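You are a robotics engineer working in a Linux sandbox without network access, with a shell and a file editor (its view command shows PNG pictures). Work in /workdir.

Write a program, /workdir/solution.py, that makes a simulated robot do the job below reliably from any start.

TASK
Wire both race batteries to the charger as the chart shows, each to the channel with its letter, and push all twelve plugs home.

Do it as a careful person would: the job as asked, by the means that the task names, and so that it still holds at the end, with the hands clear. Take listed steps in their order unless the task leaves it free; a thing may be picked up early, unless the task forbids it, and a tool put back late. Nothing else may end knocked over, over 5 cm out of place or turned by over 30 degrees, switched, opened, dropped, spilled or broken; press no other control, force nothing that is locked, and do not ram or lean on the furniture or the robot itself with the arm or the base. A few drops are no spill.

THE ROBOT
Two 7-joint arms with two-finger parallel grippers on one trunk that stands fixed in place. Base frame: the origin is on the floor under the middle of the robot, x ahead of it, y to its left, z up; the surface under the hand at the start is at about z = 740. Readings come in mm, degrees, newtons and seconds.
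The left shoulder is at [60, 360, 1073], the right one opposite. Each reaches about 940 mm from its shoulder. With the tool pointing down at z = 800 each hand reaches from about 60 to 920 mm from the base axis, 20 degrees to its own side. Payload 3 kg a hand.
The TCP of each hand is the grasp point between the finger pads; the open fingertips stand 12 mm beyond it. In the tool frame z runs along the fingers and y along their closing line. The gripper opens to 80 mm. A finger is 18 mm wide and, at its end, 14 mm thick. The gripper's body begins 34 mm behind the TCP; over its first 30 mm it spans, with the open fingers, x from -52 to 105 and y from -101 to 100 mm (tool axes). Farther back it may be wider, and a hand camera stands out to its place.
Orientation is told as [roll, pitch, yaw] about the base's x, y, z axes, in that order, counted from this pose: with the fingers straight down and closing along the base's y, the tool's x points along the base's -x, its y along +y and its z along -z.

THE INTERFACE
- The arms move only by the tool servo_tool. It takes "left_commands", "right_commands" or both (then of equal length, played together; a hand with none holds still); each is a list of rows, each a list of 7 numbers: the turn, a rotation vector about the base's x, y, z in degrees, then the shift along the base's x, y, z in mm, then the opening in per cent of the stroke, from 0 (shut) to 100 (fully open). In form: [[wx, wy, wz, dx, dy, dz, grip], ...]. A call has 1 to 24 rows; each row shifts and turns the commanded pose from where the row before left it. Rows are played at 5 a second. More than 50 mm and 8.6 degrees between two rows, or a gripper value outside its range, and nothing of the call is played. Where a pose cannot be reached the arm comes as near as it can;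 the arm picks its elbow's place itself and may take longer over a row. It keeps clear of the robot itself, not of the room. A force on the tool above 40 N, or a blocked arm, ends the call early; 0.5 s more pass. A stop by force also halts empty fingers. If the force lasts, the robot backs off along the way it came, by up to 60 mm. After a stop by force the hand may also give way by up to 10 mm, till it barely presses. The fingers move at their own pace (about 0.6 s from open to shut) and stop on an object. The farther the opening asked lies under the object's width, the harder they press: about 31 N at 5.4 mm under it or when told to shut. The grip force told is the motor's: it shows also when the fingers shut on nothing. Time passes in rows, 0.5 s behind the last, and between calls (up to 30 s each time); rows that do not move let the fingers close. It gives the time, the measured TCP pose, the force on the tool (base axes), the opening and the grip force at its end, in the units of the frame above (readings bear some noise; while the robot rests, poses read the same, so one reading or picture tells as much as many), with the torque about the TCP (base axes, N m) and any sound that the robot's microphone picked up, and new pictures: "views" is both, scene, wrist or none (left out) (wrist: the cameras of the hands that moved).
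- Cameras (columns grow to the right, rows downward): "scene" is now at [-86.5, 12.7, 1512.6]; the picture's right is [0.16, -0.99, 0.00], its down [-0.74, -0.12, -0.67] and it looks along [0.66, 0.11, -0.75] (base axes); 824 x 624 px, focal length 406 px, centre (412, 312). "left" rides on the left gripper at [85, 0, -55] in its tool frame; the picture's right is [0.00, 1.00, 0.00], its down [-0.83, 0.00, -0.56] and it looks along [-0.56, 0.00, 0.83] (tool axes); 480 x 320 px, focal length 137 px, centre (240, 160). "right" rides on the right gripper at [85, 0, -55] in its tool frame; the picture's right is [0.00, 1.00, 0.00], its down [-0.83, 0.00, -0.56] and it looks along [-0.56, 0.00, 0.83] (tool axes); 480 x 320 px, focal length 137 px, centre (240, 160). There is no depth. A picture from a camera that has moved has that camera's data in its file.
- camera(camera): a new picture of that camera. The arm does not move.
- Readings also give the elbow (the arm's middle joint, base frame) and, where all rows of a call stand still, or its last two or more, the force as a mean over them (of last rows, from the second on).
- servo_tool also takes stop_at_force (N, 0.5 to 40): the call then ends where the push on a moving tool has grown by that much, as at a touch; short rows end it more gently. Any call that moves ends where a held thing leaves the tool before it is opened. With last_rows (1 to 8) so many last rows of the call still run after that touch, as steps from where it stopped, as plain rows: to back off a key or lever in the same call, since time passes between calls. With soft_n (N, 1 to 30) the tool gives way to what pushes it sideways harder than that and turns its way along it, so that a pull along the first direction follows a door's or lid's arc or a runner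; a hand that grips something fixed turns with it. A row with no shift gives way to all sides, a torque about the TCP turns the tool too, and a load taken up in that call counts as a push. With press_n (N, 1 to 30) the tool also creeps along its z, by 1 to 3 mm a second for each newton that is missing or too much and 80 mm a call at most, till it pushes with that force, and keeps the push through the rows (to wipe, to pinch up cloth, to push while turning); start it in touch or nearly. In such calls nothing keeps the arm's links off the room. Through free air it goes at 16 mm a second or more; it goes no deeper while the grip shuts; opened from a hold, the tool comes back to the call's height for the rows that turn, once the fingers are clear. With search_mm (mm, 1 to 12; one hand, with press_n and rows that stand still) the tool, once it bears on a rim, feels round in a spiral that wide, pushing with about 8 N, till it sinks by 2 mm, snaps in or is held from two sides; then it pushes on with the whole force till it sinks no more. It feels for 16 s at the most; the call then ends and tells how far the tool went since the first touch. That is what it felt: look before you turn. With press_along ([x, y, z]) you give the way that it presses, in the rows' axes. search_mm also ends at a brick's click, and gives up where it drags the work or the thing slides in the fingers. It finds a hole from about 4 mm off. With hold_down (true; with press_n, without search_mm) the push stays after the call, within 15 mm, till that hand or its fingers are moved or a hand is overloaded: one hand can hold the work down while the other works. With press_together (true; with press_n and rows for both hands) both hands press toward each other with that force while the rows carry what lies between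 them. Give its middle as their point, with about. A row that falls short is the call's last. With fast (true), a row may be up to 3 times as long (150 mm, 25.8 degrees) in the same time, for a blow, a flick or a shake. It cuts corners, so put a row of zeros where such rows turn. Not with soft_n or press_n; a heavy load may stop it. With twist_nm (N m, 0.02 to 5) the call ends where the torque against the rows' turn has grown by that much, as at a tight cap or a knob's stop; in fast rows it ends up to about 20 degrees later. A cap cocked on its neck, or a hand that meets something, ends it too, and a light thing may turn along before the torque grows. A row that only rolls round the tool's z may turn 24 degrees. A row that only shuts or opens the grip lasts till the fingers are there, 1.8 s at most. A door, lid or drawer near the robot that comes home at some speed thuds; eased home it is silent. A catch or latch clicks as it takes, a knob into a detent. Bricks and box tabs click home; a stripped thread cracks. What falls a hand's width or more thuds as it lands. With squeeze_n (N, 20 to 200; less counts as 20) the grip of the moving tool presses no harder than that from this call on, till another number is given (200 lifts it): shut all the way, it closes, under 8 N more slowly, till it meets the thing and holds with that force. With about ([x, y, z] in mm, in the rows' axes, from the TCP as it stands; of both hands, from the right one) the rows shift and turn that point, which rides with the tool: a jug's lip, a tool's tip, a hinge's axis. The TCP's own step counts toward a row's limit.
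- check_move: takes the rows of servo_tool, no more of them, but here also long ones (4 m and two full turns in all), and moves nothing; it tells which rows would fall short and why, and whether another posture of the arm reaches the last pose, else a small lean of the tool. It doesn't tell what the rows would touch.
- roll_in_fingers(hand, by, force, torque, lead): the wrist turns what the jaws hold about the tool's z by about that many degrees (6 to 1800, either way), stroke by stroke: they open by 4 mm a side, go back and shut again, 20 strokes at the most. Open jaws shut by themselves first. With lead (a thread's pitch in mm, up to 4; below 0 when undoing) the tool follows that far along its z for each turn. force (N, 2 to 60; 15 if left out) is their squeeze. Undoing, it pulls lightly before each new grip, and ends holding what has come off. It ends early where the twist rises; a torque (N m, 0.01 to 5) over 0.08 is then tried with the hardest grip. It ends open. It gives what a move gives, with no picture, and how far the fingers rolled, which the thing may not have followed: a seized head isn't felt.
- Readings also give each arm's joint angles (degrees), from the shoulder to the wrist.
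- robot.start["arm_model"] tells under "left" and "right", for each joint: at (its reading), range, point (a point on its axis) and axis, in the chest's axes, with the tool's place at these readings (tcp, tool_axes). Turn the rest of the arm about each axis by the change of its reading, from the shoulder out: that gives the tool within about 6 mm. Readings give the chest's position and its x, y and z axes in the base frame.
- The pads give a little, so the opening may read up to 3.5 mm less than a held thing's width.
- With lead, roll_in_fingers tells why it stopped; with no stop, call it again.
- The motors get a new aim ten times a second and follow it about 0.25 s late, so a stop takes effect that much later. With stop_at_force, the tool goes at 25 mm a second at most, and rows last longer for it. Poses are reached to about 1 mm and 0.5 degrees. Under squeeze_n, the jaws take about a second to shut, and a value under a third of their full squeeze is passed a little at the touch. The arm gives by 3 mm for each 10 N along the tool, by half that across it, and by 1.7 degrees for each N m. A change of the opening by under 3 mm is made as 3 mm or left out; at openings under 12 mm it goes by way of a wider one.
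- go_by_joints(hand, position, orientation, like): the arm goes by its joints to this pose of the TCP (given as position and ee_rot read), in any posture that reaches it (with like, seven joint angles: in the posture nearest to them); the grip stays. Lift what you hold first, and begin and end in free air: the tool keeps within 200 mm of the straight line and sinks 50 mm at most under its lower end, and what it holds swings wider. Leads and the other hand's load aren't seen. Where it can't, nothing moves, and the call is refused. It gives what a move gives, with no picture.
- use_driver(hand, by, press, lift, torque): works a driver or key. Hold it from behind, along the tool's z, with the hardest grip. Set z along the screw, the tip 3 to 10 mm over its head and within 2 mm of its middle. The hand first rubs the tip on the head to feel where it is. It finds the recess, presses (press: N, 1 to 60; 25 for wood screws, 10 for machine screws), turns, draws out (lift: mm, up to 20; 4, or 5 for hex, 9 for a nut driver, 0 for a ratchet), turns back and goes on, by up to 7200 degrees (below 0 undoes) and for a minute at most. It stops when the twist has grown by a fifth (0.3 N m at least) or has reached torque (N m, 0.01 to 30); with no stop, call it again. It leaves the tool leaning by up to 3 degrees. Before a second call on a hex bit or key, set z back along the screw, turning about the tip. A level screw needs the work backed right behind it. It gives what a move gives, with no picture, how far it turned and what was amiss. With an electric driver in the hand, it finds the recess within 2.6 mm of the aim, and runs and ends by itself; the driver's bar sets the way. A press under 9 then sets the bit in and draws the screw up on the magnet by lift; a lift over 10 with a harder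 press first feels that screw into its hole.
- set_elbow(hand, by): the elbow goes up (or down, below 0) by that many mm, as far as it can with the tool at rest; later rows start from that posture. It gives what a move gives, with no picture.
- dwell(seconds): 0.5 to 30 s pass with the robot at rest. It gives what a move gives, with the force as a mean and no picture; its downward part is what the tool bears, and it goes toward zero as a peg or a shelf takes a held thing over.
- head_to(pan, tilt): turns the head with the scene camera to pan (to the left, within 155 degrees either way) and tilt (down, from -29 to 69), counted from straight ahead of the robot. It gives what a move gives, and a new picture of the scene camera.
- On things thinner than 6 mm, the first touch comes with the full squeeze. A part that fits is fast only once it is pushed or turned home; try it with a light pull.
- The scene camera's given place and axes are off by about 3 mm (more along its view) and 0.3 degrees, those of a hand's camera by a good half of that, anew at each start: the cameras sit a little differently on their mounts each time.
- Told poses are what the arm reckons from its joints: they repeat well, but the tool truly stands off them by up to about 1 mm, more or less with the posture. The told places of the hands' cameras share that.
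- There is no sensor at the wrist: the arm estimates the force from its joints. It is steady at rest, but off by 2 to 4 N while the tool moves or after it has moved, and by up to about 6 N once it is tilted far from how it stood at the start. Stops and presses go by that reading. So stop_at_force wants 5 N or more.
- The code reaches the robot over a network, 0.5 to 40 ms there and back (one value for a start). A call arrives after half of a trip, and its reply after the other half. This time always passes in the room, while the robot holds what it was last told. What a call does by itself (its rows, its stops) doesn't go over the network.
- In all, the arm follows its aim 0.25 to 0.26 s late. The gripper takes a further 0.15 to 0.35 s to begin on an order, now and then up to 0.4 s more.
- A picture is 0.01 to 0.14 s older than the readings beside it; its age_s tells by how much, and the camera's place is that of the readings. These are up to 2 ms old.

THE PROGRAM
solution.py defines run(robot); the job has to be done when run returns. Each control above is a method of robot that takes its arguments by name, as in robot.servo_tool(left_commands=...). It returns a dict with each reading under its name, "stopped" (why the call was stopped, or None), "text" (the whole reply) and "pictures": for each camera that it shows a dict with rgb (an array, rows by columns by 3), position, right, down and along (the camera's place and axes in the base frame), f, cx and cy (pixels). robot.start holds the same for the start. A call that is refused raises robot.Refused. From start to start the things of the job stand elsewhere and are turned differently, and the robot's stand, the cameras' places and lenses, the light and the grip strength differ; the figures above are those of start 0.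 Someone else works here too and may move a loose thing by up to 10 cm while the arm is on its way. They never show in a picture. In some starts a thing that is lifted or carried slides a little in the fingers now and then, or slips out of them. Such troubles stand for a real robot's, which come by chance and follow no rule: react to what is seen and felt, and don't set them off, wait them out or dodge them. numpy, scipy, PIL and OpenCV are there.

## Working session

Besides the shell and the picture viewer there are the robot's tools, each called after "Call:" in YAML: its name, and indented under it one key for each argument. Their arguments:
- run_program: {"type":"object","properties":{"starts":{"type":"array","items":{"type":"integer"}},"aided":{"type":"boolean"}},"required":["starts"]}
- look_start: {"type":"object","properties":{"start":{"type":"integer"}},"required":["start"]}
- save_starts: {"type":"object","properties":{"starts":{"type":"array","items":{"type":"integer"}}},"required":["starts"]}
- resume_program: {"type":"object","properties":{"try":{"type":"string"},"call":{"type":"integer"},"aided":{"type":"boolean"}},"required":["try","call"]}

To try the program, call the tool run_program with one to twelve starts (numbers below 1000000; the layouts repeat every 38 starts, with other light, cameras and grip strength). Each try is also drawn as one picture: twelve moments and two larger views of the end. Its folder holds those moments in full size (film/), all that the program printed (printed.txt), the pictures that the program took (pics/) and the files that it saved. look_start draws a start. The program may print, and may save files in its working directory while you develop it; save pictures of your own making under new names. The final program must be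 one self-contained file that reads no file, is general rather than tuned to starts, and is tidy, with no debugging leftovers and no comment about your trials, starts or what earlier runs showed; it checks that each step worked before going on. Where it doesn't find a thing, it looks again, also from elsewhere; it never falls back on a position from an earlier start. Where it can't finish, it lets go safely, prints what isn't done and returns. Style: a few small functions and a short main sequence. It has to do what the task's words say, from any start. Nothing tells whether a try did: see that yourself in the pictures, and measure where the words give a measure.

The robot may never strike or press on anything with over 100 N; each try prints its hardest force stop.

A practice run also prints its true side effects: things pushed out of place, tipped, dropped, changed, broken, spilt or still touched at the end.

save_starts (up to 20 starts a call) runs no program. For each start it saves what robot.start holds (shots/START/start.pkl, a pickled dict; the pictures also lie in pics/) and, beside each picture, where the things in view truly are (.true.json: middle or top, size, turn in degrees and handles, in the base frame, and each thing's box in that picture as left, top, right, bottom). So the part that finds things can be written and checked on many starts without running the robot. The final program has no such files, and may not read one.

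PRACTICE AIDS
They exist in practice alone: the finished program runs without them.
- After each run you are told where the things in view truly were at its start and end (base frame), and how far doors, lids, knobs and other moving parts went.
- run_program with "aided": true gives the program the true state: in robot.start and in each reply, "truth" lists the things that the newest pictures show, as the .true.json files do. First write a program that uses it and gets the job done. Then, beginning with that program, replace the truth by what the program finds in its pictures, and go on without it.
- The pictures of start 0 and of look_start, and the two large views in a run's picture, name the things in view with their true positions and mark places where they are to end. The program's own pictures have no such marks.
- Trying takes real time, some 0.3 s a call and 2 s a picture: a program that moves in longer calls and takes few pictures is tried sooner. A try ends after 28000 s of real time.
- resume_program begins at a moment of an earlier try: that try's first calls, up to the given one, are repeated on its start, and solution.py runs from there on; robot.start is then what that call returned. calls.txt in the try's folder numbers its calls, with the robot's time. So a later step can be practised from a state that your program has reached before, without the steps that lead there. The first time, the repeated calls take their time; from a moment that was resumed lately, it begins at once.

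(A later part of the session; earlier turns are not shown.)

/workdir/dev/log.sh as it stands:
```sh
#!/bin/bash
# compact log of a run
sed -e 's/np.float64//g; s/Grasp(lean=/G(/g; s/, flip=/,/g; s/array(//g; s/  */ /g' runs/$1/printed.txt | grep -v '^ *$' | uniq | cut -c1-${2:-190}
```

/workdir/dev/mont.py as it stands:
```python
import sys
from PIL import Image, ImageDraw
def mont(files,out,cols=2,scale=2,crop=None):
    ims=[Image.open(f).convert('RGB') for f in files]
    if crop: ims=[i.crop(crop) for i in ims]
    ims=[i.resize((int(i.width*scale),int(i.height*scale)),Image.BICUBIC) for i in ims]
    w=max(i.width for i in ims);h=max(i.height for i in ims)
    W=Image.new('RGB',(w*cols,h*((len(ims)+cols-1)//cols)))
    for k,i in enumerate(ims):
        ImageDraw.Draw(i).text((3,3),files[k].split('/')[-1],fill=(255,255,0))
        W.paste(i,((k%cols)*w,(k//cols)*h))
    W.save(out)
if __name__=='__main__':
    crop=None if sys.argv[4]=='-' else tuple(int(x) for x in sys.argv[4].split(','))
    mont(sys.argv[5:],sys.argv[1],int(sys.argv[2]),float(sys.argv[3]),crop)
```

View /workdir/v/m.png

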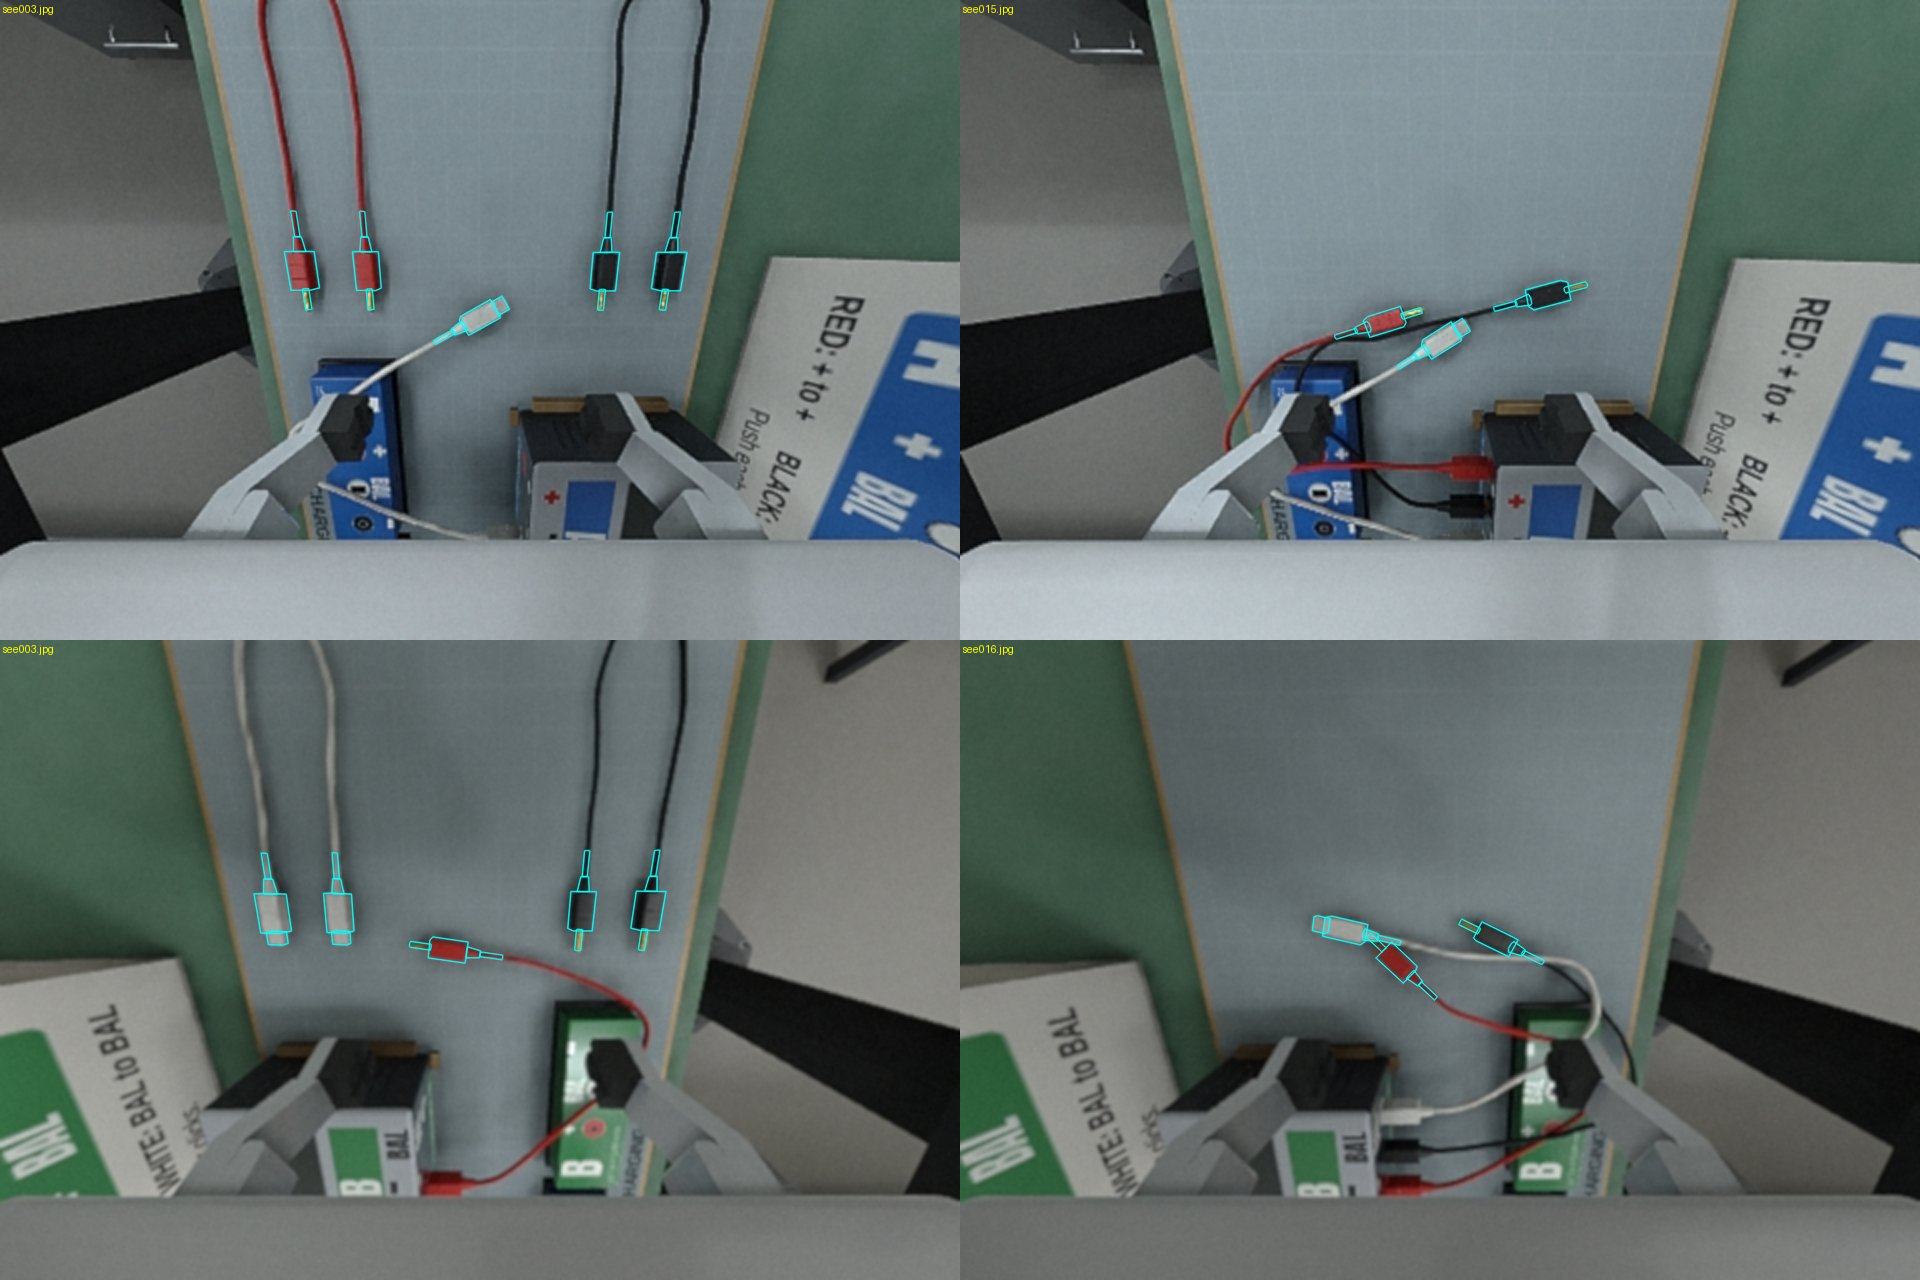

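```bash
cd /workdir; for r in 004_start0 005_start0 006_start0 007_start0 008_start0 010_start0; do echo == $r; dev/log.sh $r 150 | head -42; done | head -190
```

```text
== 004_start0
right go [ 480 -380 1030] -> [ 479.4 -380. 1030.6] [0.1, 0.0, 0.2] F [0.9 0.7 1.1] gap 79.9 t 1.9
taken
dict_keys(['stopped', 'text', 'taken', 'truth', 'pictures'])
[{'name': 'red lead', 'centre': [614.0, 372.0, 752.0], 'corners': [[626.0, 429.0, 751.0], [598.0, 429.0, 751.0], [591.0, 301.0, 754.0], [633.0, 300.0,
left go [640 280 850] -> [640.3 279.9 850.6] [0.0, 0.2, 0.0] F [-0.9 -0.1 0.9] gap 79.9 t 3.7
left go [690 280 800] -> [690.6 280.1 799.9] [0.0, 0.2, 0.0] F [-2.3 -0.4 1.5] gap 79.9 t 4.7
left go [690 280 800] -> [689.2 279.6 799.7] [-0.1, -0.3, -90.1] F [-0.6 -0.2 0.3] gap 79.9 t 7.7
left go [690 280 830] -> [690.2 280.7 829.5] [-0.1, -0.3, 0.4] F [-0.9 0.2 -0.6] gap 79.9 t 10.7
left go [640 125 830] -> [639.9 125.2 830.1] [0.5, 0.2, -0.2] F [-0.6 1.7 -0.4] gap 79.9 t 12.2
left go [680 125 800] -> [680. 124.9 799.5] [-0.2, 0.2, -0.3] F [-2.2 -0.2 0.2] gap 79.9 t 13.2
left go [690 110 775] -> [690.3 109.5 775.5] [-0.1, -0.1, 0.2] F [-1.4 0.6 -1. ] gap 79.9 t 14.1
left go [690 125 830] -> [690.2 125.7 829.8] [-0.1, -0.2, 0.3] F [-1.4 0.2 -0.7] gap 79.9 t 15.3
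left go [690 10 830] -> [689.7 9.5 830.1] [0.1, 0.0, -0.1] F [-0.5 -0.3 0.5] gap 79.9 t 17.1
left go [695 10 775] -> [695.3 9.7 775.3] [0.1, 0.0, -0.1] F [-0.5 -1.1 0.1] gap 79.9 t 18.9
left go [690 10 850] -> [689.3 10.7 849. ] [0.1, 0.0, -0.1] F [-1.4 0.6 -0.3] gap 79.9 t 19.9
left go [640 -30 830] -> [641.1 -30.6 831.2] [0.0, 0.0, 0.0] F [-0.8 0.3 0.4] gap 79.9 t 20.8
left go [640 -30 800] -> [639.8 -30. 799.8] [0.0, 0.2, 0.0] F [-0.3 0.1 -0.6] gap 79.9 t 21.7
left go [640 200 900] -> [639.5 199.7 900.2] [-0.2, 0.0, -0.1] F [-1.3 -0.1 -0.2] gap 79.9 t 23.8
left go [640 125 900] -> [640.3 126.5 899.7] [0.3, 0.0, 0.1] F [-1. 0.9 -0.4] gap 79.9 t 24.7
clock: 24.7
left_position: [640.3, 126.5, 899.7]
left_ee_rot: [0.3, 0.0, 0.1]
left_wrist_force: [-1.0, 0.9, -0.4]
left_torque: [-0.14, -0.02, 0.05]
left_finger_gap: 79.9
left_gripper_force: 0.0
left_joint angles: [17.4, 25.5, 4.9, 110.1, -3.4, 44.7, 24.3]
left_elbow: [258.9, 290.0, 1323.0]
right_position: [479.8, -380.1, 1030.4]
right_ee_rot: [0.0, 0.1, 0.1]
right_wrist_force: [-0.1, -0.2, 0.1]
right_torque: [-0.02, 0.07, -0.2]
right_finger_gap: 79.9
right_gripper_force: 0.0
right_joint angles: [6.8, -19.4, -9.3, 145.5, -3.8, 53.8, 0.1]
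right_elbow: [34.0, -376.9, 1397.8]
left joints allow a turn about the tool's z of: [260.0, -130.0]
chest position: [-0.1, 0.4, 1073.1]
chest axes: [[1.0, 0.0, 0.0], [0.0, 1.0, -0.0003], [0.0, 0.0003, 1.0]]
head pan, tilt: [9.3, 48.2]
== 005_start0
right go [ 480 -380 1030] -> [ 479.2 -380.5 1030.3] [0.1, 0.0, 0.1] F [0.6 0.4 1. ] gap 79.9 t 1.9
left go [720 62 900] -> [719.7 61.7 899.4] [0.0, -19.8, 0.2] F [-2.4 -0.3 0.4] gap 79.9 t 4.6
left go [700 62 830] -> [700.3 62.1 829.7] [-0.3, 14.9, -0.3] F [-0.8 1.1 0.9] gap 79.9 t 6.4
left go [660 110 810] -> [659.6 110.2 810.6] [0.1, -20.2, 0.0] F [-1.4 0.7 -0.2] gap 79.9 t 8.1
left go [660 110 810] -> [659.6 110.3 809.8] [-0.2, -39.8, 0.2] F [-1.5 -2.2 0.2] gap 79.9 t 9.4
left go [660 110 860] -> [660.5 110. 860.5] [0.1, 0.0, -0.3] F [-0.4 0.5 1. ] gap 79.9 t 11.1
left go [700 300 860] -> [699.7 300. 860. ] [-0.1, 0.0, 0.1] F [-0.5 0. 1.2] gap 79.9 t 12.7
left go [700 320 800] -> [700.4 320.3 799.1] [0.4, -0.1, 90.2] F [-0.8 -0.1 -0.8] gap 79.9 t 15.6
left go [700 320 770] -> [700.1 320.4 771.1] [-0.2, -0.2, 90.1] F [-1. -0.1 0.9] gap 79.9 t 16.4
left go [700 350 775] -> [699.9 348.4 774.1] [-0.2, 0.3, 90.0] F [-1.2 0.6 -1. ] gap 79.9 t 17.9
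left go [700 350 800] -> [700.3 350.5 801.2] [0.3, -0.2, -0.1] F [-1.7 -0.3 0.8] gap 79.9 t 21.6
left go [750 265 770] -> [749.5 268. 770.5] [-0.9, 0.0, -0.4] F [-5.8 7.6 5.1] gap 79.9 t 22.8
left go [750 265 850] -> [750. 262.4 848.9] [0.7, 0.0, 0.1] F [-1.4 1. 0. ] gap 79.9 t 23.9
left go [660 270 770] -> [659.4 270.1 769.7] [0.2, -0.1, 0.2] F [-0.8 0.6 -0.7] gap 79.9 t 25.0
left go [660 270 850] -> [660.5 270.1 850.1] [-0.4, 0.3, 0.2] F [-0.6 0.3 -0.2] gap 79.9 t 26.2
== 006_start0
jaw 10 10.3 0.0
left go [662 345 880] -> [662.5 344. 880.5] [-0.1, 0.1, -90.3] F [-0.2 -0.3 0.9] gap 10.3 t 4.3
left go [662 345 800] -> [661.3 346.1 799.8] [0.1, 0.1, -89.6] F [-0.6 0.8 3. ] gap 10.3 t 5.4
left go [662 345 775] -> [662.3 344.7 775.2] [0.3, -0.4, -90.0] F [-0.8 0.9 1.3] gap 10.3 t 6.2
STOP stopped in row 10 (left hand): the force on the tool changed by as much as was asked; the commanded pose now lies on the row's line, as far along
TOUCH camlow 0 [662.1 344.6 761.5] [-1.2 -1. -0.1] [0.03, -0.12, 0.02] [-3.2, 38.6, 4.3, 113.6, -5.1, 27.8, -85.3]
left go [662.1 344.6 786.5] -> [661.4 344.7 785.9] [0.2, -0.4, -90.0] F [-0.8 -1. 0.7] gap 10.3 t 9.4
left go [662 345 800] -> [662.9 343.6 800.2] [-0.3, -14.6, -90.1] F [-0.8 0.1 -0.1] gap 10.3 t 11.1
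left go [662 345 775] -> [661.7 346.6 775.1] [-0.2, -15.1, -90.1] F [-0.3 1.4 0.4] gap 10.3 t 12.6
STOP stopped in row 9 (left hand): the force on the tool changed by as much as was asked; the commanded pose now lies on the row's line, as far along 
TOUCH camlow 15 [662.4 346.7 763.2] [-0.1 1.4 0.9] [-0.05, 0.02, -0.03] [-18.1, 40.4, 17.1, 112.8, 8.0, 29.8, -101.8]
left go [662.4 346.7 788.2] -> [661.7 346.5 787.8] [0.0, -15.0, -90.2] F [-0.6 1.2 -0.7] gap 10.3 t 15.7
left go [662 345 805] -> [662.1 344.8 805.1] [-0.1, -22.3, -89.8] F [-1. 1.1 0.6] gap 10.3 t 16.6
left go [662 345 780] -> [662.6 344.9 779.9] [0.2, -21.9, -90.0] F [-1.4 1.2 -0.9] gap 10.3 t 17.5
STOP stopped in row 11 (left hand): the force on the tool changed by as much as was asked; the commanded pose now lies on the row's line, as far along
TOUCH camlow 22 [662.6 345. 763.7] [-0.4 1.9 0.5] [-0.18, -0.07, 0.08] [-24.3, 42.1, 22.6, 112.1, 13.2, 31.2, -108.2]
left go [662.6 345. 788.7] -> [661.8 344.8 788.2] [0.1, -21.8, -89.9] F [-1.5 1.3 -0.4] gap 10.3 t 20.9
left go [662 345 815] -> [662.2 344.8 815.3] [0.2, -29.9, -90.0] F [-1. 1.8 -0.3] gap 10.3 t 22.0
left go [662 345 790] -> [662.7 345.5 790.3] [-0.1, -30.1, -89.8] F [-1.1 0.7 -0.8] gap 10.3 t 22.9
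STOP stopped in row 15 (left hand): the force on the tool changed by as much as was asked; the commanded pose now lies on the row's line, as far along
TOUCH camlow 30 [662.5 345.9 764.2] [-1. 1.9 1.2] [-0.21, -0.12, 0.1] [-31.0, 45.0, 27.9, 110.4, 18.3, 34.8, -115.1]
left go [662.5 345.9 789.2] -> [662.1 345.5 788.5] [-0.1, -30.1, -89.8] F [-1.8 1.2 -0.3] gap 10.3 t 27.2
left go [662 345 835] -> [661.8 344.5 835.6] [0.0, -40.0, -90.2] F [-0.7 0.9 -0.4] gap 10.3 t 28.2
left go [662 345 810] -> [662.2 344.9 809.8] [0.0, -40.2, -90.3] F [-0.8 2.1 0. ] gap 10.3 t 28.9
STOP stopped in row 21 (left hand): the force on the tool changed by as much as was asked; the commanded pose now lies on the row's line, as far along
TOUCH camlow 40 [662.7 345.8 772.4] [-0.6 0.6 1.1] [-0.04, 0.03, 0.01] [-37.7, 47.9, 33.0, 108.5, 23.4, 40.4, -121.8]
left go [662.7 345.8 797.4] -> [662.2 345.2 796.5] [0.0, -40.0, -90.1] F [ 0. 2.7 -1.3] gap 10.3 t 34.4
left go [662 345 855] -> [661.9 345. 856. ] [0.0, -49.9, -90.0] F [-0.9 1.1 -0.6] gap 10.3 t 35.4
left go [662 345 830] -> [662.2 345.7 829.7] [0.1, -50.1, -90.2] F [-0.4 3.5 0.7] gap 10.3 t 36.1
STOP stopped in row 23 (left hand): the force on the tool changed by as much as was asked; the commanded pose now lies on the row's line, as far along
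TOUCH camlow 50 [662.4 345.5 790. ] [-0.5 1.3 0. ] [-0.08, 0.02, -0.03] [-43.4, 50.3, 37.1, 106.7, 27.8, 47.0, -126.3]
left go [662.4 345.5 815. ] -> [662. 345.5 813.6] [0.2, -50.0, -89.9] F [-1.1 2.1 -0.2] gap 10.3 t 41.9
left go [662 345 885] -> [661.8 345.1 886.2] [0.5, -65.1, -90.5] F [-0.7 1.4 -1.2] gap 10.3 t 42.8
left go [662 345 860] -> [662.3 344.5 859.4] [-0.6, -65.1, -89.7] F [-1.8 2.2 -1.1] gap 10.3 t 43.6
STOP stopped in row 23 (left hand): the force on the tool changed by as much as was asked; the commanded pose now lies on the row's line, as far along
TOUCH camlow 65 [662.4 344.5 818.6] [-1.1 2.6 -1.1] [-0.1, -0.05, 0.11] [-50.0, 55.3, 41.6, 102.8, 33.0, 58.6, -130.4]
left go [662.4 344.5 843.6] -> [662.3 344.5 843.4] [-0.7, -64.9, -89.4] F [-1.3 2.5 -0.4] gap 10.3 t 49.4
left go [662 400 900] -> [662.9 401.3 900.5] [0.0, -0.3, -90.3] F [-3. 0.9 0.3] gap 10.3 t 51.7
left go [662 400 900] -> [661.3 399.8 900.1] [0.0, -0.1, 0.3] F [-0.3 2.1 0.7] gap 10.3 t 54.6
left go [662 400 880] -> [662.8 399.3 879.9] [-0.3, 0.2, 90.0] F [-1.4 0.7 0.6] gap 10.3 t 57.6
left go [662 380 805] -> [661.7 379.4 805.8] [0.1, 30.0, 89.5] F [-2.2 2.1 1.1] gap 10.3 t 59.7
left go [662 380 780] -> [661.2 380.5 779.6] [0.0, 30.0, 90.3] F [-2.8 2.1 -1.8] gap 10.3 t 61.1
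== 007_start0
l go at [632.7 280.5 802.4] [-0.2, 0.3, -91.3] err [-0.4 -1. 0.2] [ 0.3 0.2 -0.3] F [-1.7 -0.4 0.7] gap 27.7 0.0 t 3.0
l go at [633. 281.1 762. ] [-0.2, 0.2, -91.0] err [-0.1 -0.4 -0.2] [0.2 0.2 0. ] F [ 0. 0.1 -0.3] gap 27.7 0.0 t 3.8
l fine at [633.1 281.7 762.3] [0.5, -0.2, -91.0] err [-0.1 -0.2 -0.1] [-0. -0.3 0. ] F [-1.2 0.2 0.2] gap 27.7 0.1 t 4.6
l jaw at [633.1 281.9 762.4] [0.5, -0.2, -91.0] err [-0.1 0. -0. ] [-0. -0.3 0. ] F [-1.4 0.6 0.3] gap 11.2 30.7 t 6.0
l go at [632.8 281.6 807.2] [0.1, -0.3, -91.0] err [-0.3 0.1 0. ] [-0.1 0.1 0. ] F [-0.6 -0.3 -0.6] gap 11.2 30.9 t 6.9
l go at [678.9 153.4 812.9] [-0.2, 0.0, -1.4] err [-0.1 0.7 -0.8] [-0.2 0. -0.4] F [-1.8 0. -0.5] gap 11.2 31.1 t 9.9
l go at [678.7 152.7 788.8] [-0.1, -0.2, -0.8] err [-0.3 -0. 0.1] [-0.1 -0.2 0.2] F [-1.1 -0.3 0.3] gap 11.2 30.9 t 10.7
l go at [700.4 152.5 788.9] [-0.1, -0.1, -0.9] err [-0.6 0.2 0.2] [-0.1 -0.1 0.1] F [-1. 0.7 -0.1] gap 11.2 30.8 t 11.4
l fine at [701.6 152.5 787.9] [-0.1, -0.1, -0.9] err [-0. 0.3 -0.6] [-0.2 -0.2 0.2] F [-0.3 1. -0.3] gap 11.2 31.0 t 12.1
l fine at [701. 151.7 789.3] [0.1, 0.4, -1.2] err [-0. -0.3 -0. ] [-0.1 0.2 -0. ] F [0.2 1. 0.9] gap 11.2 31.1 t 13.0
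 red plug [521.0, 215.0, 747.0] 122.0 83 {}
 red plug [705.0, 151.0, 781.0] -92.0 89 {}
 red plug [681.0, -153.0, 754.0] -1.0 90 {}
 red plug [723.0, -153.0, 754.0] -1.0 90 {}
l in -1 at [702.5 152.2 788.7] [0.1, 0.4, -1.2] err [-0.5 0.2 -0.6] [-0.1 0.2 -0. ] F [ 0.8 0.9 -0.8] gap 11.2 31.2 t 13.8
l in 1 at [704.5 152.7 788.6] [0.1, 0.4, -1.2] err [-0.5 0.7 -0.7] [-0.1 0.2 -0. ] F [-0.6 1.1 -0.2] gap 11.2 30.7 t 14.5
l in 3 at [705.8 152.3 788.7] [0.1, 0.5, -1.1] err [-1.2 0.4 -0.6] [-0.1 0.3 0.1] F [-5. 1.5 1. ] gap 11.2 31.2 t 15.3
l in 5 at [707.9 153.1 789.1] [0.1, 0.4, -1.0] err [-1.1 1.2 -0.2] [-0.1 0.2 0.2] F [-7.2 3.6 2.2] gap 11.2 31.2 t 16.0
l in 7 at [709.3 153.3 789. ] [0.2, 0.5, -1.0] err [-1.7 1.5 -0.3] [0. 0.3 0.2] F [-5.8 3.2 1.9] gap 11.2 30.7 t 16.8
l in 9 at [712.8 153.2 789.1] [0.1, 0.4, -1.0] err [-0.2 1.4 -0.2] [-0.1 0.2 0.2] F [-4.7 2.5 0.8] gap 11.2 31.3 t 17.5
l in 11 at [713.6 153.4 789.3] [0.2, 0.6, -1.0] err [-1.4 1.6 -0. ] [0. 0.4 0.2] F [-7. 3.4 0.7] gap 11.2 30.7 t 18.2
l in 13 at [714.7 153.3 789.1] [0.2, 0.6, -1.0] err [-2.3 1.6 -0.2] [0. 0.4 0.2] F [-10.8 2.5 3.1] gap 11.2 31.5 t 19.0
l in 15 at [715.7 153.3 789.3] [0.2, 0.7, -1.0] err [-3.3 1.6 -0. ] [0. 0.5 0.2] F [-14.6 3.4 4.9] gap 11.2 31.1 t 19.7
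 EXTRA {'heard': 'snap'}
l in 17 at [719.2 153.1 789.1] [0.1, 0.6, -1.1] err [-1.8 1.4 -0.2] [-0.1 0.4 0.1] F [-8.8 2.5 2.1] gap 11.2 30.9 t 20.4
l in 19 at [719.5 153.1 789.1] [0.2, 0.6, -1.1] err [-3.5 1.5 -0.2] [0. 0.4 0.1] F [-13.7 3.6 3. ] gap 11.2 30.5 t 21.2
l in 21 at [722. 152.5 788.9] [0.2, 0.6, -1.2] err [-3. 0.9 -0.4] [ 0. 0.4 -0. ] F [-11.4 2.3 0.5] gap 11.2 30.9 t 21.9
clock: 21.9
left_position: [722.0, 152.5, 788.9]
left_ee_rot: [0.2, 0.6, -1.2]
left_wrist_force: [-11.4, 2.3, 0.5]
left_torque: [-0.17, 0.13, 0.16]
left_finger_gap: 11.2
left_gripper_force: 30.9
left_joint angles: [22.8, 47.8, -6.3, 90.1, 6.9, 43.1, 12.3]
left_elbow: [330.3, 256.0, 1225.1]
right_position: [558.8, -139.4, 1033.3]
right_ee_rot: [0.0, 0.0, 0.1]
right_wrist_force: [-1.4, -0.2, 0.9]
right_torque: [0.05, -0.08, -0.05]
right_finger_gap: 79.9
right_gripper_force: 0.1
== 008_start0
r go at [ 499.2 -350.3 1000. ] [0.1, 0.0, 0.2] err [-0.8 -0.3 0. ] [ 0.1 -0.1 0.1] F [0.5 1.8 0.4] gap 79.9 0.0 t 1.7
l go at [591.4 282.7 837. ] [-0.1, 0.1, -91.2] err [ 0.3 0.2 -0.2] [ 0.1 0.1 -0.2] F [-2.7 0.3 1.6] gap 27.7 0.0 t 4.7
l go at [590.6 282.6 761.8] [-0.1, 0.1, -90.9] err [-0.5 0.1 -0.4] [0.1 0.1 0.1] F [-0.4 0.6 -0.4] gap 27.7 0.0 t 5.8
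l jaw at [591.5 282.6 762.1] [-0.1, 0.1, -90.9] err [ 0.4 0.1 -0.1] [0.1 0.1 0.1] F [-1. 0.4 0.4] gap 11.2 30.9 t 7.1
l go at [590.6 282.8 821.8] [-0.2, 0.1, -90.9] err [-0.5 0.3 -0.4] [0.1 0.2 0.1] F [-1.2 1. 0.6] gap 11.2 31.1 t 8.1
l go at [678.6 153.6 823.3] [0.1, -0.3, -1.3] err [-0.4 -0.3 -0.4] [ 0.1 -0.3 -0.3] F [-0.4 -0.2 0.9] gap 11.2 30.7 t 11.1
l go at [692.3 153. 788.7] [-0.1, -0.2, -0.7] err [-0.7 -0.7 0. ] [-0.1 -0.2 0.3] F [ 0.7 0.5 -0.5] gap 11.2 31.3 t 11.8
l go at [700.8 153.4 788.6] [0.0, -0.1, -0.8] err [-0.2 -0.1 -0.1] [-0. -0.1 0.2] F [-1.2 0.6 0.4] gap 11.2 31.2 t 12.6
 EXTRA {'the left tool went since the first touch': [4.8, 0.0, 0.2], 'stopped in row 3 (left hand)': 'it sank and bears again, or is held from two sid
 STOP stopped in row 3 (left hand): it sank and bears again, or is held from two sides; the commanded pose is now the measured one
l search at [714.6 153.5 788.1] [0.2, 0.3, -0.5] err [0. 0. 0.] [0. 0. 0.] F [-2.2 0.3 0. ] gap 11.2 31.0 t 20.3
['clock: 20.3', 'left_position: [714.6, 153.5, 788.1]', 'left_ee_rot: [0.2, 0.3, -0.5]'] depth -3.40607609893987
l in -3.4 at [714.6 153.5 788.1] [0.2, 0.4, -0.5] err [-1.5 0. 0. ] [0. 0.1 0. ] F [-6.5 0.1 0.4] gap 11.2 30.8 t 21.0
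l in -3.4 at [714.6 153.4 788.2] [0.3, 0.5, -0.5] err [-3. -0. 0.1] [ 0.1 0.2 -0. ] F [-13.8 3.1 5. ] gap 11.2 31.0 t 21.7
l in -3.4 at [715.2 153.3 788.1] [0.3, 0.7, -0.5] err [-3.9 -0.1 0. ] [ 0.1 0.4 -0. ] F [-16.1 2.6 4.8] gap 11.2 30.8 t 22.5
l in -2.8 at [716.1 153.1 787.9] [0.3, 0.7, -0.5] err [-4.5 -0.3 -0.2] [ 0.1 0.4 -0. ] F [-15.2 0.7 1.2] gap 11.2 30.9 t 23.2
l in -1.9 at [718.2 153. 787.8] [0.3, 0.7, -0.6] err [-3.9 -0.4 -0.3] [ 0.1 0.4 -0.1] F [-16.7 2. 4.5] gap 11.2 30.8 t 24.0
l in 0.2 at [721.3 152.4 787.8] [0.2, 0.7, -0.6] err [-2.3 -0.9 -0.3] [ 0. 0.4 -0.1] F [-10.9 0.7 1.6] gap 11.2 30.6 t 24.7
l in 3.3 at [721.3 152.4 787.7] [0.2, 0.6, -0.6] err [-3.8 -0.9 -0.4] [ 0. 0.3 -0.1] F [-13.9 0.8 3.1] gap 11.2 31.4 t 25.4
l in 3.3 at [723.3 152.5 787.7] [0.2, 0.6, -0.6] err [-3.3 -0.8 -0.4] [ 0. 0.3 -0.1] F [-10.7 -0.9 1.3] gap 11.2 31.2 t 26.2
l in 5.3 at [723.6 152.4 787.7] [0.2, 0.7, -0.6] err [-4.5 -0.9 -0.4] [ 0. 0.4 -0.1] F [-13.3 -0.8 2. ] gap 11.2 30.9 t 26.9
l in 5.6 at [725.2 152.2 787.6] [0.2, 0.8, -0.7] err [-4.4 -1. -0.5] [ 0. 0.5 -0.2] F [-17. 0.8 6.6] gap 11.2 31.2 t 27.6
l jaw at [725.2 152.2 787.7] [0.2, 0.9, -0.8] err [-4.4 -1. -0.4] [ 0. 0.6 -0.3] F [-0.8 0.2 0.6] gap 20.2 0.0 t 29.9
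l go at [721. 152.4 867.2] [0.3, 0.3, -0.2] err [-0.2 0.1 -0.5] [ 0.1 -0. 0.3] F [-0.2 0.6 0.6] gap 20.2 0.1 t 31.1
l go at [689.6 289.9 929.8] [0.0, -0.2, 0.0] err [-0.4 -0.1 -0.2] [ 0. -0.2 -0. ] F [-0.1 0.6 -0.1] gap 20.2 0.1 t 32.4
 red plug [729.0, 153.0, 781.0] -92.0 90 {}
 red plug [678.0, 250.0, 755.0] -74.0 90 {}
 white plug [700.0, 279.0, 754.0] -179.0 90 {}
 white plug [742.0, 278.0, 754.0] -180.0 90 {}
 black plug [798.0, 273.0, 754.0] -179.0 90 {}
 black plug [839.0, 272.0, 754.0] -179.0 90 {}
 black plug [588.0, -150.0, 754.0] -3.0 90 {}
 black plug [630.0, -151.0, 754.0] -3.0 90 {}
 red plug [686.0, -153.0, 754.0] -3.0 90 {}
 red plug [728.0, -154.0, 754.0] -3.0 90 {}
l go at [787.7 278.1 836.8] [-0.1, 0.0, -90.9] err [ 0.6 -0.4 -0.4] [0. 0.1 0.1] F [-1. -0.3 0.5] gap 28.3 0.1 t 35.5
l go at [791.7 277.9 770.2] [0.7, -0.1, -90.7] err [ 4.6 -0.6 8. ] [-0.1 -0.7 0.3] F [ 3.8 0.7 11.2] gap 29.0 2.6 t 36.5
l jaw at [793.2 277.7 773. ] [1.2, 0.0, -90.7] err [ 6.1 -0.8 10.8] [-0. -1.2 0.3] F [ 7.1 -1.2 14. ] gap 0.0 24.5 t 37.6
l go at [787.8 278.4 822. ] [0.1, 0.1, -90.7] err [ 0.7 -0.1 -0.2] [ 0.1 -0.1 0.3] F [-1.5 0.6 -1. ] gap 0.0 23.9 t 38.7
l go at [679.5 124.6 823.2] [-0.2, -0.1, -0.5] err [ 1. 0.2 -0.5] [-0.2 -0.1 0.5] F [-0.2 0.2 0.9] gap 0.0 24.3 t 41.6
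l go at [693.7 124.2 788.2] [-0.2, 0.0, -0.7] err [ 1.2 0. -0.5] [-0.2 0. 0.3] F [-2.5 1.3 -0.6] gap 0.0 24.0 t 42.5
l go at [701.4 124.4 788.7] [-0.2, 0.0, -0.8] err [0.9 0.4 0. ] [-0.2 0. 0.2] F [-1.5 -0.8 -0.9] gap 0.0 24.3 t 43.3
== 010_start0
ok {'stopped': None, 'text': 'every row is in reach', 'every row is in reach': '', 'truth': [{'name': 'red lead', 'centre': [614.0, 372.0, 752.0], 'co
far {'stopped': None, 'text': 'left hand would fall short: row 1, 2 (row 1: the arm is stretched; short by 33.0 mm and 4.0 degrees; no clear posture r
yaw {'stopped': None, 'text': 'left hand would fall short: row 2 (row 2: joint 7 at its end (1 is at the shoulder); short by 0.0 mm and 9.0 degrees; a
```

```bash
cd /workdir; cat dev/off.py dev/t2.py dev/t3.py; nproc; free -g | head -2
```

```text
import sys,json,glob,pickle,time,types,os
import numpy as np
from PIL import Image
np.set_printoptions(suppress=True,precision=1,linewidth=200)
DEBUG=[]
for f in sorted(glob.glob('/workdir/dev/p[1-3]*.py')): exec(compile(open(f).read(),f,'exec'))
CAMAX=np.stack([[0,1,0],[-.8278,0,-.561],[-.561,0,.8278]],1)
def vload(path,gap=80,mount=None):
    c=json.load(open(path.replace('.png','.json'))); c['rgb']=np.array(Image.open(path).convert('RGB'))
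    if 'scene' in path: return View(c)
    ax=np.stack([c['right'],c['down'],c['along']],1)@CAMAX.T
    return View(c,types.SimpleNamespace(at=np.array(c['position'])-ax@[85,0,-55],axes=ax,gap=gap,mount=np.zeros(6) if mount is None else mount))
def dump():
    for d in DEBUG: print('  ',*d)
    DEBUG.clear()
def draw(view,plugs,s=2):
    im=cv2.resize(view.rgb.astype('u1'),None,fx=s,fy=s,interpolation=cv2.INTER_CUBIC)
    for colour,p in plugs:
        for pts in plug_shapes(colour):
            h=cv2.convexHull((((view.pixel(p.outward(pts))+.5)*s-.5)*16).astype(np.int32)); cv2.polylines(im,[h],True,(0,255,255),1,cv2.LINE_AA,4)
    return im
exec(open('/workdir/dev/off.py').read())
for f in ('p4_hand','p5_plan'): exec(open(f'/workdir/dev/{f}.py').read())
b=Bench({'A':Frame(np.array([615.1,126.8,774.3]),-1.2),'B':Frame(np.array([611.9,-37.6,774.3]),-1.2),'charger':Frame(np.array([730.5,60.7,780.9]),-1.2)})
print(b.board)
h=Hand.__new__(Hand); h.sign=1
def show(key,x,y,yaw):
    t=time.time(); w=ways(h,b,key,Frame(b.board.outward([x,h.sign*y,5.5]),h.sign*yaw),[])
    print(key,x,y,yaw,len(w),[(round(c,1),g.lean,int(g.flip),round(s[3])) for c,g,p,s in w[:4]],'%.2f'%(time.time()-t))
for s,L in ((1,'A'),(-1,'B')):
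  h.sign=s; b.home=set()
  for c in (('white','black','red') if s>0 else ('red','white','black')):
    show(('charger',L,c),86,205,-90); b.home.add(('charger',L,c))
    for x,y,yaw in [(-30,195,30),(-30,230,30),(-10,200,0),(-20,250,60),(-10,280,90),(0,200,-30)]: show((L,L,c),x,y,yaw)
    b.home.add((L,L,c))
exec(open('/workdir/dev/off.py').read())
def load(f):
    d=pickle.load(open(f,'rb')); v=View.__new__(View); v.__dict__.update(d['view']); v.rgb=v.rgb.astype(np.float32)
    b=Bench({k:Frame(*x) for k,x in d['parts'].items()}); b.home=d['home']; return v,b,d
if __name__=='__main__':
  ims=[]
  for f in sys.argv[1:]:
    v,b,d=load(f); t=time.time(); P=[]; out=[]
    for c in COLOURS:
        for s,p in find_plugs(v,b,c,b.board.outward([-20,d['sign']*160,0]),240):
            P.append((c,p)); m=p.outward([-9.5 if c!='white' else -12.5,0,0]); T=[x for x in d['truth'] if c in x['name']]
            e=min([m-x['centre'] for x in T],key=np.linalg.norm) if T else np.zeros(3)+99
            out.append('%s %.2f'%(c[0],s)+(' e%.0f'%np.linalg.norm(e) if np.linalg.norm(e)<30 else ' ?(%.0f %.0f)'%tuple(b.board.inward(m)[:2])))
    print(f[5:],'%.1fs'%(time.time()-t),' | '.join(out))
    if os.environ.get('V'): dump()
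    DEBUG.clear(); ims.append(draw(v,P))
  ims=ims[:6]+[0*ims[0]]*(len(ims[:6])%2)
  Image.fromarray(np.vstack([np.hstack(ims[i:i+2]) for i in range(0,len(ims),2)])).save('v/a.png')
2
               total        used        free      shared  buff/cache   available
Mem:               3           0           3           0           0           3
```

```bash
cd /workdir; dev/log.sh 016_start5 250 | sed -n 22,70p | cut -c1-200; ls runs/016_start1/pics | grep png | tr '\n' ' '; echo; ls runs/016_start2/pics | grep png | tr '\n' ' '
```

```text
red plug of B: the plug lies where it cannot be gripped
 see#7 100.3 r 1.20 (4 -210 6) h-21 p0 e(0 0 1) | b 0.99 (-71 -215 6) h91 p0 e(1 -1 1) | b 0.93 (-115 -216 6) h89 p-0 e(1 -2 1) | w 1.00 (19 -203 5) h140 p0 e(71 -413 1) | w 1.08 (65 -214 6) h79 p-0 e
plan ('charger', 'B', 'white') None None
white plug of B: the plug lies where it cannot be gripped
 see#8 116.3 r 1.20 (3 -210 6) h-21 p0 e(-0 1 1) | b 1.03 (-71 -215 6) h91 p0 e(1 -1 1) | b 0.92 (-115 -215 5) h89 p0 e(1 -1 1) | w 1.01 (19 -203 6) h140 p-0 e(71 -413 1) | w 1.07 (65 -213 6) h78 p0 e
plan ('charger', 'B', 'white') None None
white plug of B: the plug lies where it cannot be gripped
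 see#9 132.5 r 1.19 (4 -210 6) h-21 p0 e(0 0 1) | b 1.02 (-71 -215 5) h91 p0 e(1 -1 1) | b 0.87 (-115 -215 6) h89 p0 e(1 -1 1) | w 1.01 (19 -203 5) h140 p0 e(71 -413 0) | w 1.07 (65 -213 6) h78 p-0 e(
plan ('charger', 'B', 'white') None None
white plug of B: the plug lies where it cannot be gripped
 see#10 148.9 r 1.21 (3 -210 6) h-21 p0 e(0 0 1) | b 0.91 (-115 -215 6) h89 p-0 e(1 -1 1) | b 1.03 (-71 -216 6) h91 p0 e(1 -1 1) | w 1.04 (19 -203 6) h140 p0 e(71 -413 0) | w 1.09 (65 -213 6) h78 p-0 
plan ('charger', 'B', 'white') None None
white plug of B: the plug lies where it cannot be gripped
 see#11 159.4 r 1.22 (3 -210 6) h-21 p0 e(-0 0 1) | b 1.00 (-71 -215 6) h91 p0 e(1 -1 1) | b 0.90 (-115 -215 5) h89 p0 e(1 -1 1) | w 1.00 (19 -203 5) h140 p0 e(71 -413 0) | w 1.08 (65 -214 6) h78 p0 e
plan ('B', 'B', 'white') None None
white plug of B: the plug lies where it cannot be gripped
 see#12 165.8 r 1.23 (3 -210 6) h-21 p0 e(0 0 1) | b 0.93 (-115 -215 5) h90 p0 e(1 -1 1) | b 1.04 (-71 -215 6) h91 p0 e(1 -1 1) | w 1.01 (19 -203 6) h140 p0 e(71 -413 0) | w 1.07 (65 -214 5) h78 p-0 e
plan ('B', 'B', 'white') None None
white plug of B: the plug lies where it cannot be gripped
 see#13 172.3 r 1.22 (3 -210 6) h-21 p0 e(-0 1 1) | b 1.03 (-71 -215 6) h91 p0 e(1 -1 1) | b 0.89 (-115 -215 5) h90 p0 e(1 -1 1) | w 0.99 (20 -203 6) h140 p0 e(71 -413 0) | w 1.06 (65 -214 5) h78 p-0 
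plan ('B', 'B', 'white') None None
white plug of B: the plug lies where it cannot be gripped
 see#14 178.8 r 1.23 (3 -210 6) h-21 p0 e(-0 1 1) | b 1.07 (-71 -215 6) h91 p0 e(1 -1 1) | b 0.95 (-115 -215 6) h90 p-0 e(1 -1 1) | w 0.99 (19 -203 6) h140 p-0 e(71 -413 0) | w 1.08 (65 -213 6) h78 p0
plan ('B', 'B', 'white') None None
white plug of B: the plug lies where it cannot be gripped
 see#15 192.5 r 1.19 (3 -210 6) h-21 p0 e(-0 1 1) | b 1.05 (-71 -215 6) h91 p0 e(1 -1 1) | b 0.95 (-115 -215 6) h90 p0 e(1 -1 1) | w 1.03 (19 -203 6) h140 p0 e(71 -413 0) | w 1.09 (65 -214 6) h78 p0 e
plan ('charger', 'B', 'black') (G(0,False), [759.6, -83.6, 789.6, 0.1, 0. ])) None
take 197.4 G(0,False) [ 627.4 -239.3 754.5] 90 0 [0.9 1. ]
 see#16 197.4 b 1.03 (-115 -215 5) h90 p-0 e(0 -1 0)
 gripped 201.6 11.1 [-0.3 0.4 0.3]
 hold 210.7 [813.1 44.3 822.2] [-2.6 -1. 8.6]
 entered 212.3 depth 9.5 [-4.5 -0.1 0.6] [-6.8 0.1 1.9]
 pushed 214.4 True [-0.5 -0.3 0.4] [-7.3 -0.5 1.5] 11.1
 see#17 229.0 r 1.22 (3 -210 6) h-21 p0 e(-0 0 1) | b 1.04 (-46 -200 6) h-27 p0 e(-1 0 0) | w 1.05 (19 -203 6) h140 p-0 e(71 -413 0) | w 1.07 (65 -213 6) h79 p0 e(26 -433 1)
plan ('B', 'B', 'black') (G(25,False), [ 656.4, -166.1, 792.6, -89.9, 65. ])) None
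take 236.6 G(25,False) [ 696.3 -223.2 754.3] -27 -6 [1. 0.9]
 see#18 236.6 b 0.88 (-46 -199 4) h-27 p-6 e(-2 1 -1)
 gripped 241.2 11.1 [ 0.9 -0.3 0.5]
 entered 250.3 depth -0.6 [-0.4 -0.4 14.6] [-0.1 -0.4 0.7]
 ! right 262.0 heard None stopped stopped in row 3 (right hand): it sank and bears again, or is held from two sides; the commanded pose is now t [ 658.4 -174.2 802.9] [-3.6 -3.4 1.1]
 searched 262.0 depth 3.7 [ 2. -8.1 10.3] [-0.8 0.2 2. ]
 short [ 658.4 -174.2 790.9 -91.9 65.7] [ 658.4 -174.2 801. ] 1.1 clock: 267.8 | left_position: [518.6, 430.2, 960.1] | left_ee_ro
 pushed 267.8 False [ 2. -8.1 8.4] [-8.9 -4.3 27.7] 11.1
 short [ 658.4 -174.2 823. -91.5 66.7] [ 657.8 -173.9 812.6] 1.1 clock: 269.4 | left_position: [519.2, 430.1, 959.7] | left_ee_ro
black plug of B: the right hand was stopped on its way
 see#19 284.3 r 1.13 (-59 -180 6) h-37 p0 e(-2 1 -4) | b 1.18 (-52 -204 6) h-21 p0 e(-2 1 -2) | w 1.06 (19 -203 6) h140 p0 e(71 -413 1) | w 1.08 (65 -213 6) h79 p-0 e(27 -433 1)
plan ('B', 'B', 'black') None None
black plug of B: the plug lies where it cannot be gripped
 see#20 291.7 r 1.13 (-59 -180 6) h-37 p0 e(-2 1 -4) | b 1.18 (-52 -204 6) h-21 p0 e(-1 1 -3) | w 1.07 (19 -203 6) h140 p0 e(71 -413 1) | w 0.96 (65 -214 6) h79 p-0 e(27 -433 1)
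000_left.png 000_right.png 000_scene.png 003_scene.png 006_left.png 010_left.png 013_left.png 017_left.png 020_left.png 027_left.png 032_left.png 042_left.png 063_left.png 068_left.png 073_left.png 078_left.png 087_left.png 092_left.png 101_left.png 119_left.png 124_left.png 129_left.png 134_left.png 142_left.png 147_left.png 156_left.png 174_left.png 179_left.png 187_left.png 198_scene.png 
000_left.png 000_right.png 000_scene.png 003_scene.png 006_right.png 010_right.png 013_right.png 017_right.png 020_right.png 027_right.png 032_right.png 042_right.png 071_right.png 076_right.png 087_right.png 110_right.png 115_right.png 120_right.png 129_right.png 133_right.png 142_right.png 164_right.png 169_right.png 173_right.png 178_right.png 186_right.png 190_right.png 199_right.png 220_right.png 225_right.png 234_right.png 249_scene.png 
```

```bash
cd /workdir; python3 dev/mont.py v/m.png 3 1.35 - runs/016_start1/pics/{042,101,187}_left.png runs/016_start2/pics/{042,087,234}_right.png; ls runs/016_start5/pics | grep png | tail -8
```

```text
157_right.png
174_right.png
179_right.png
188_right.png
211_right.png
216_right.png
220_right.png
224_scene.png
```

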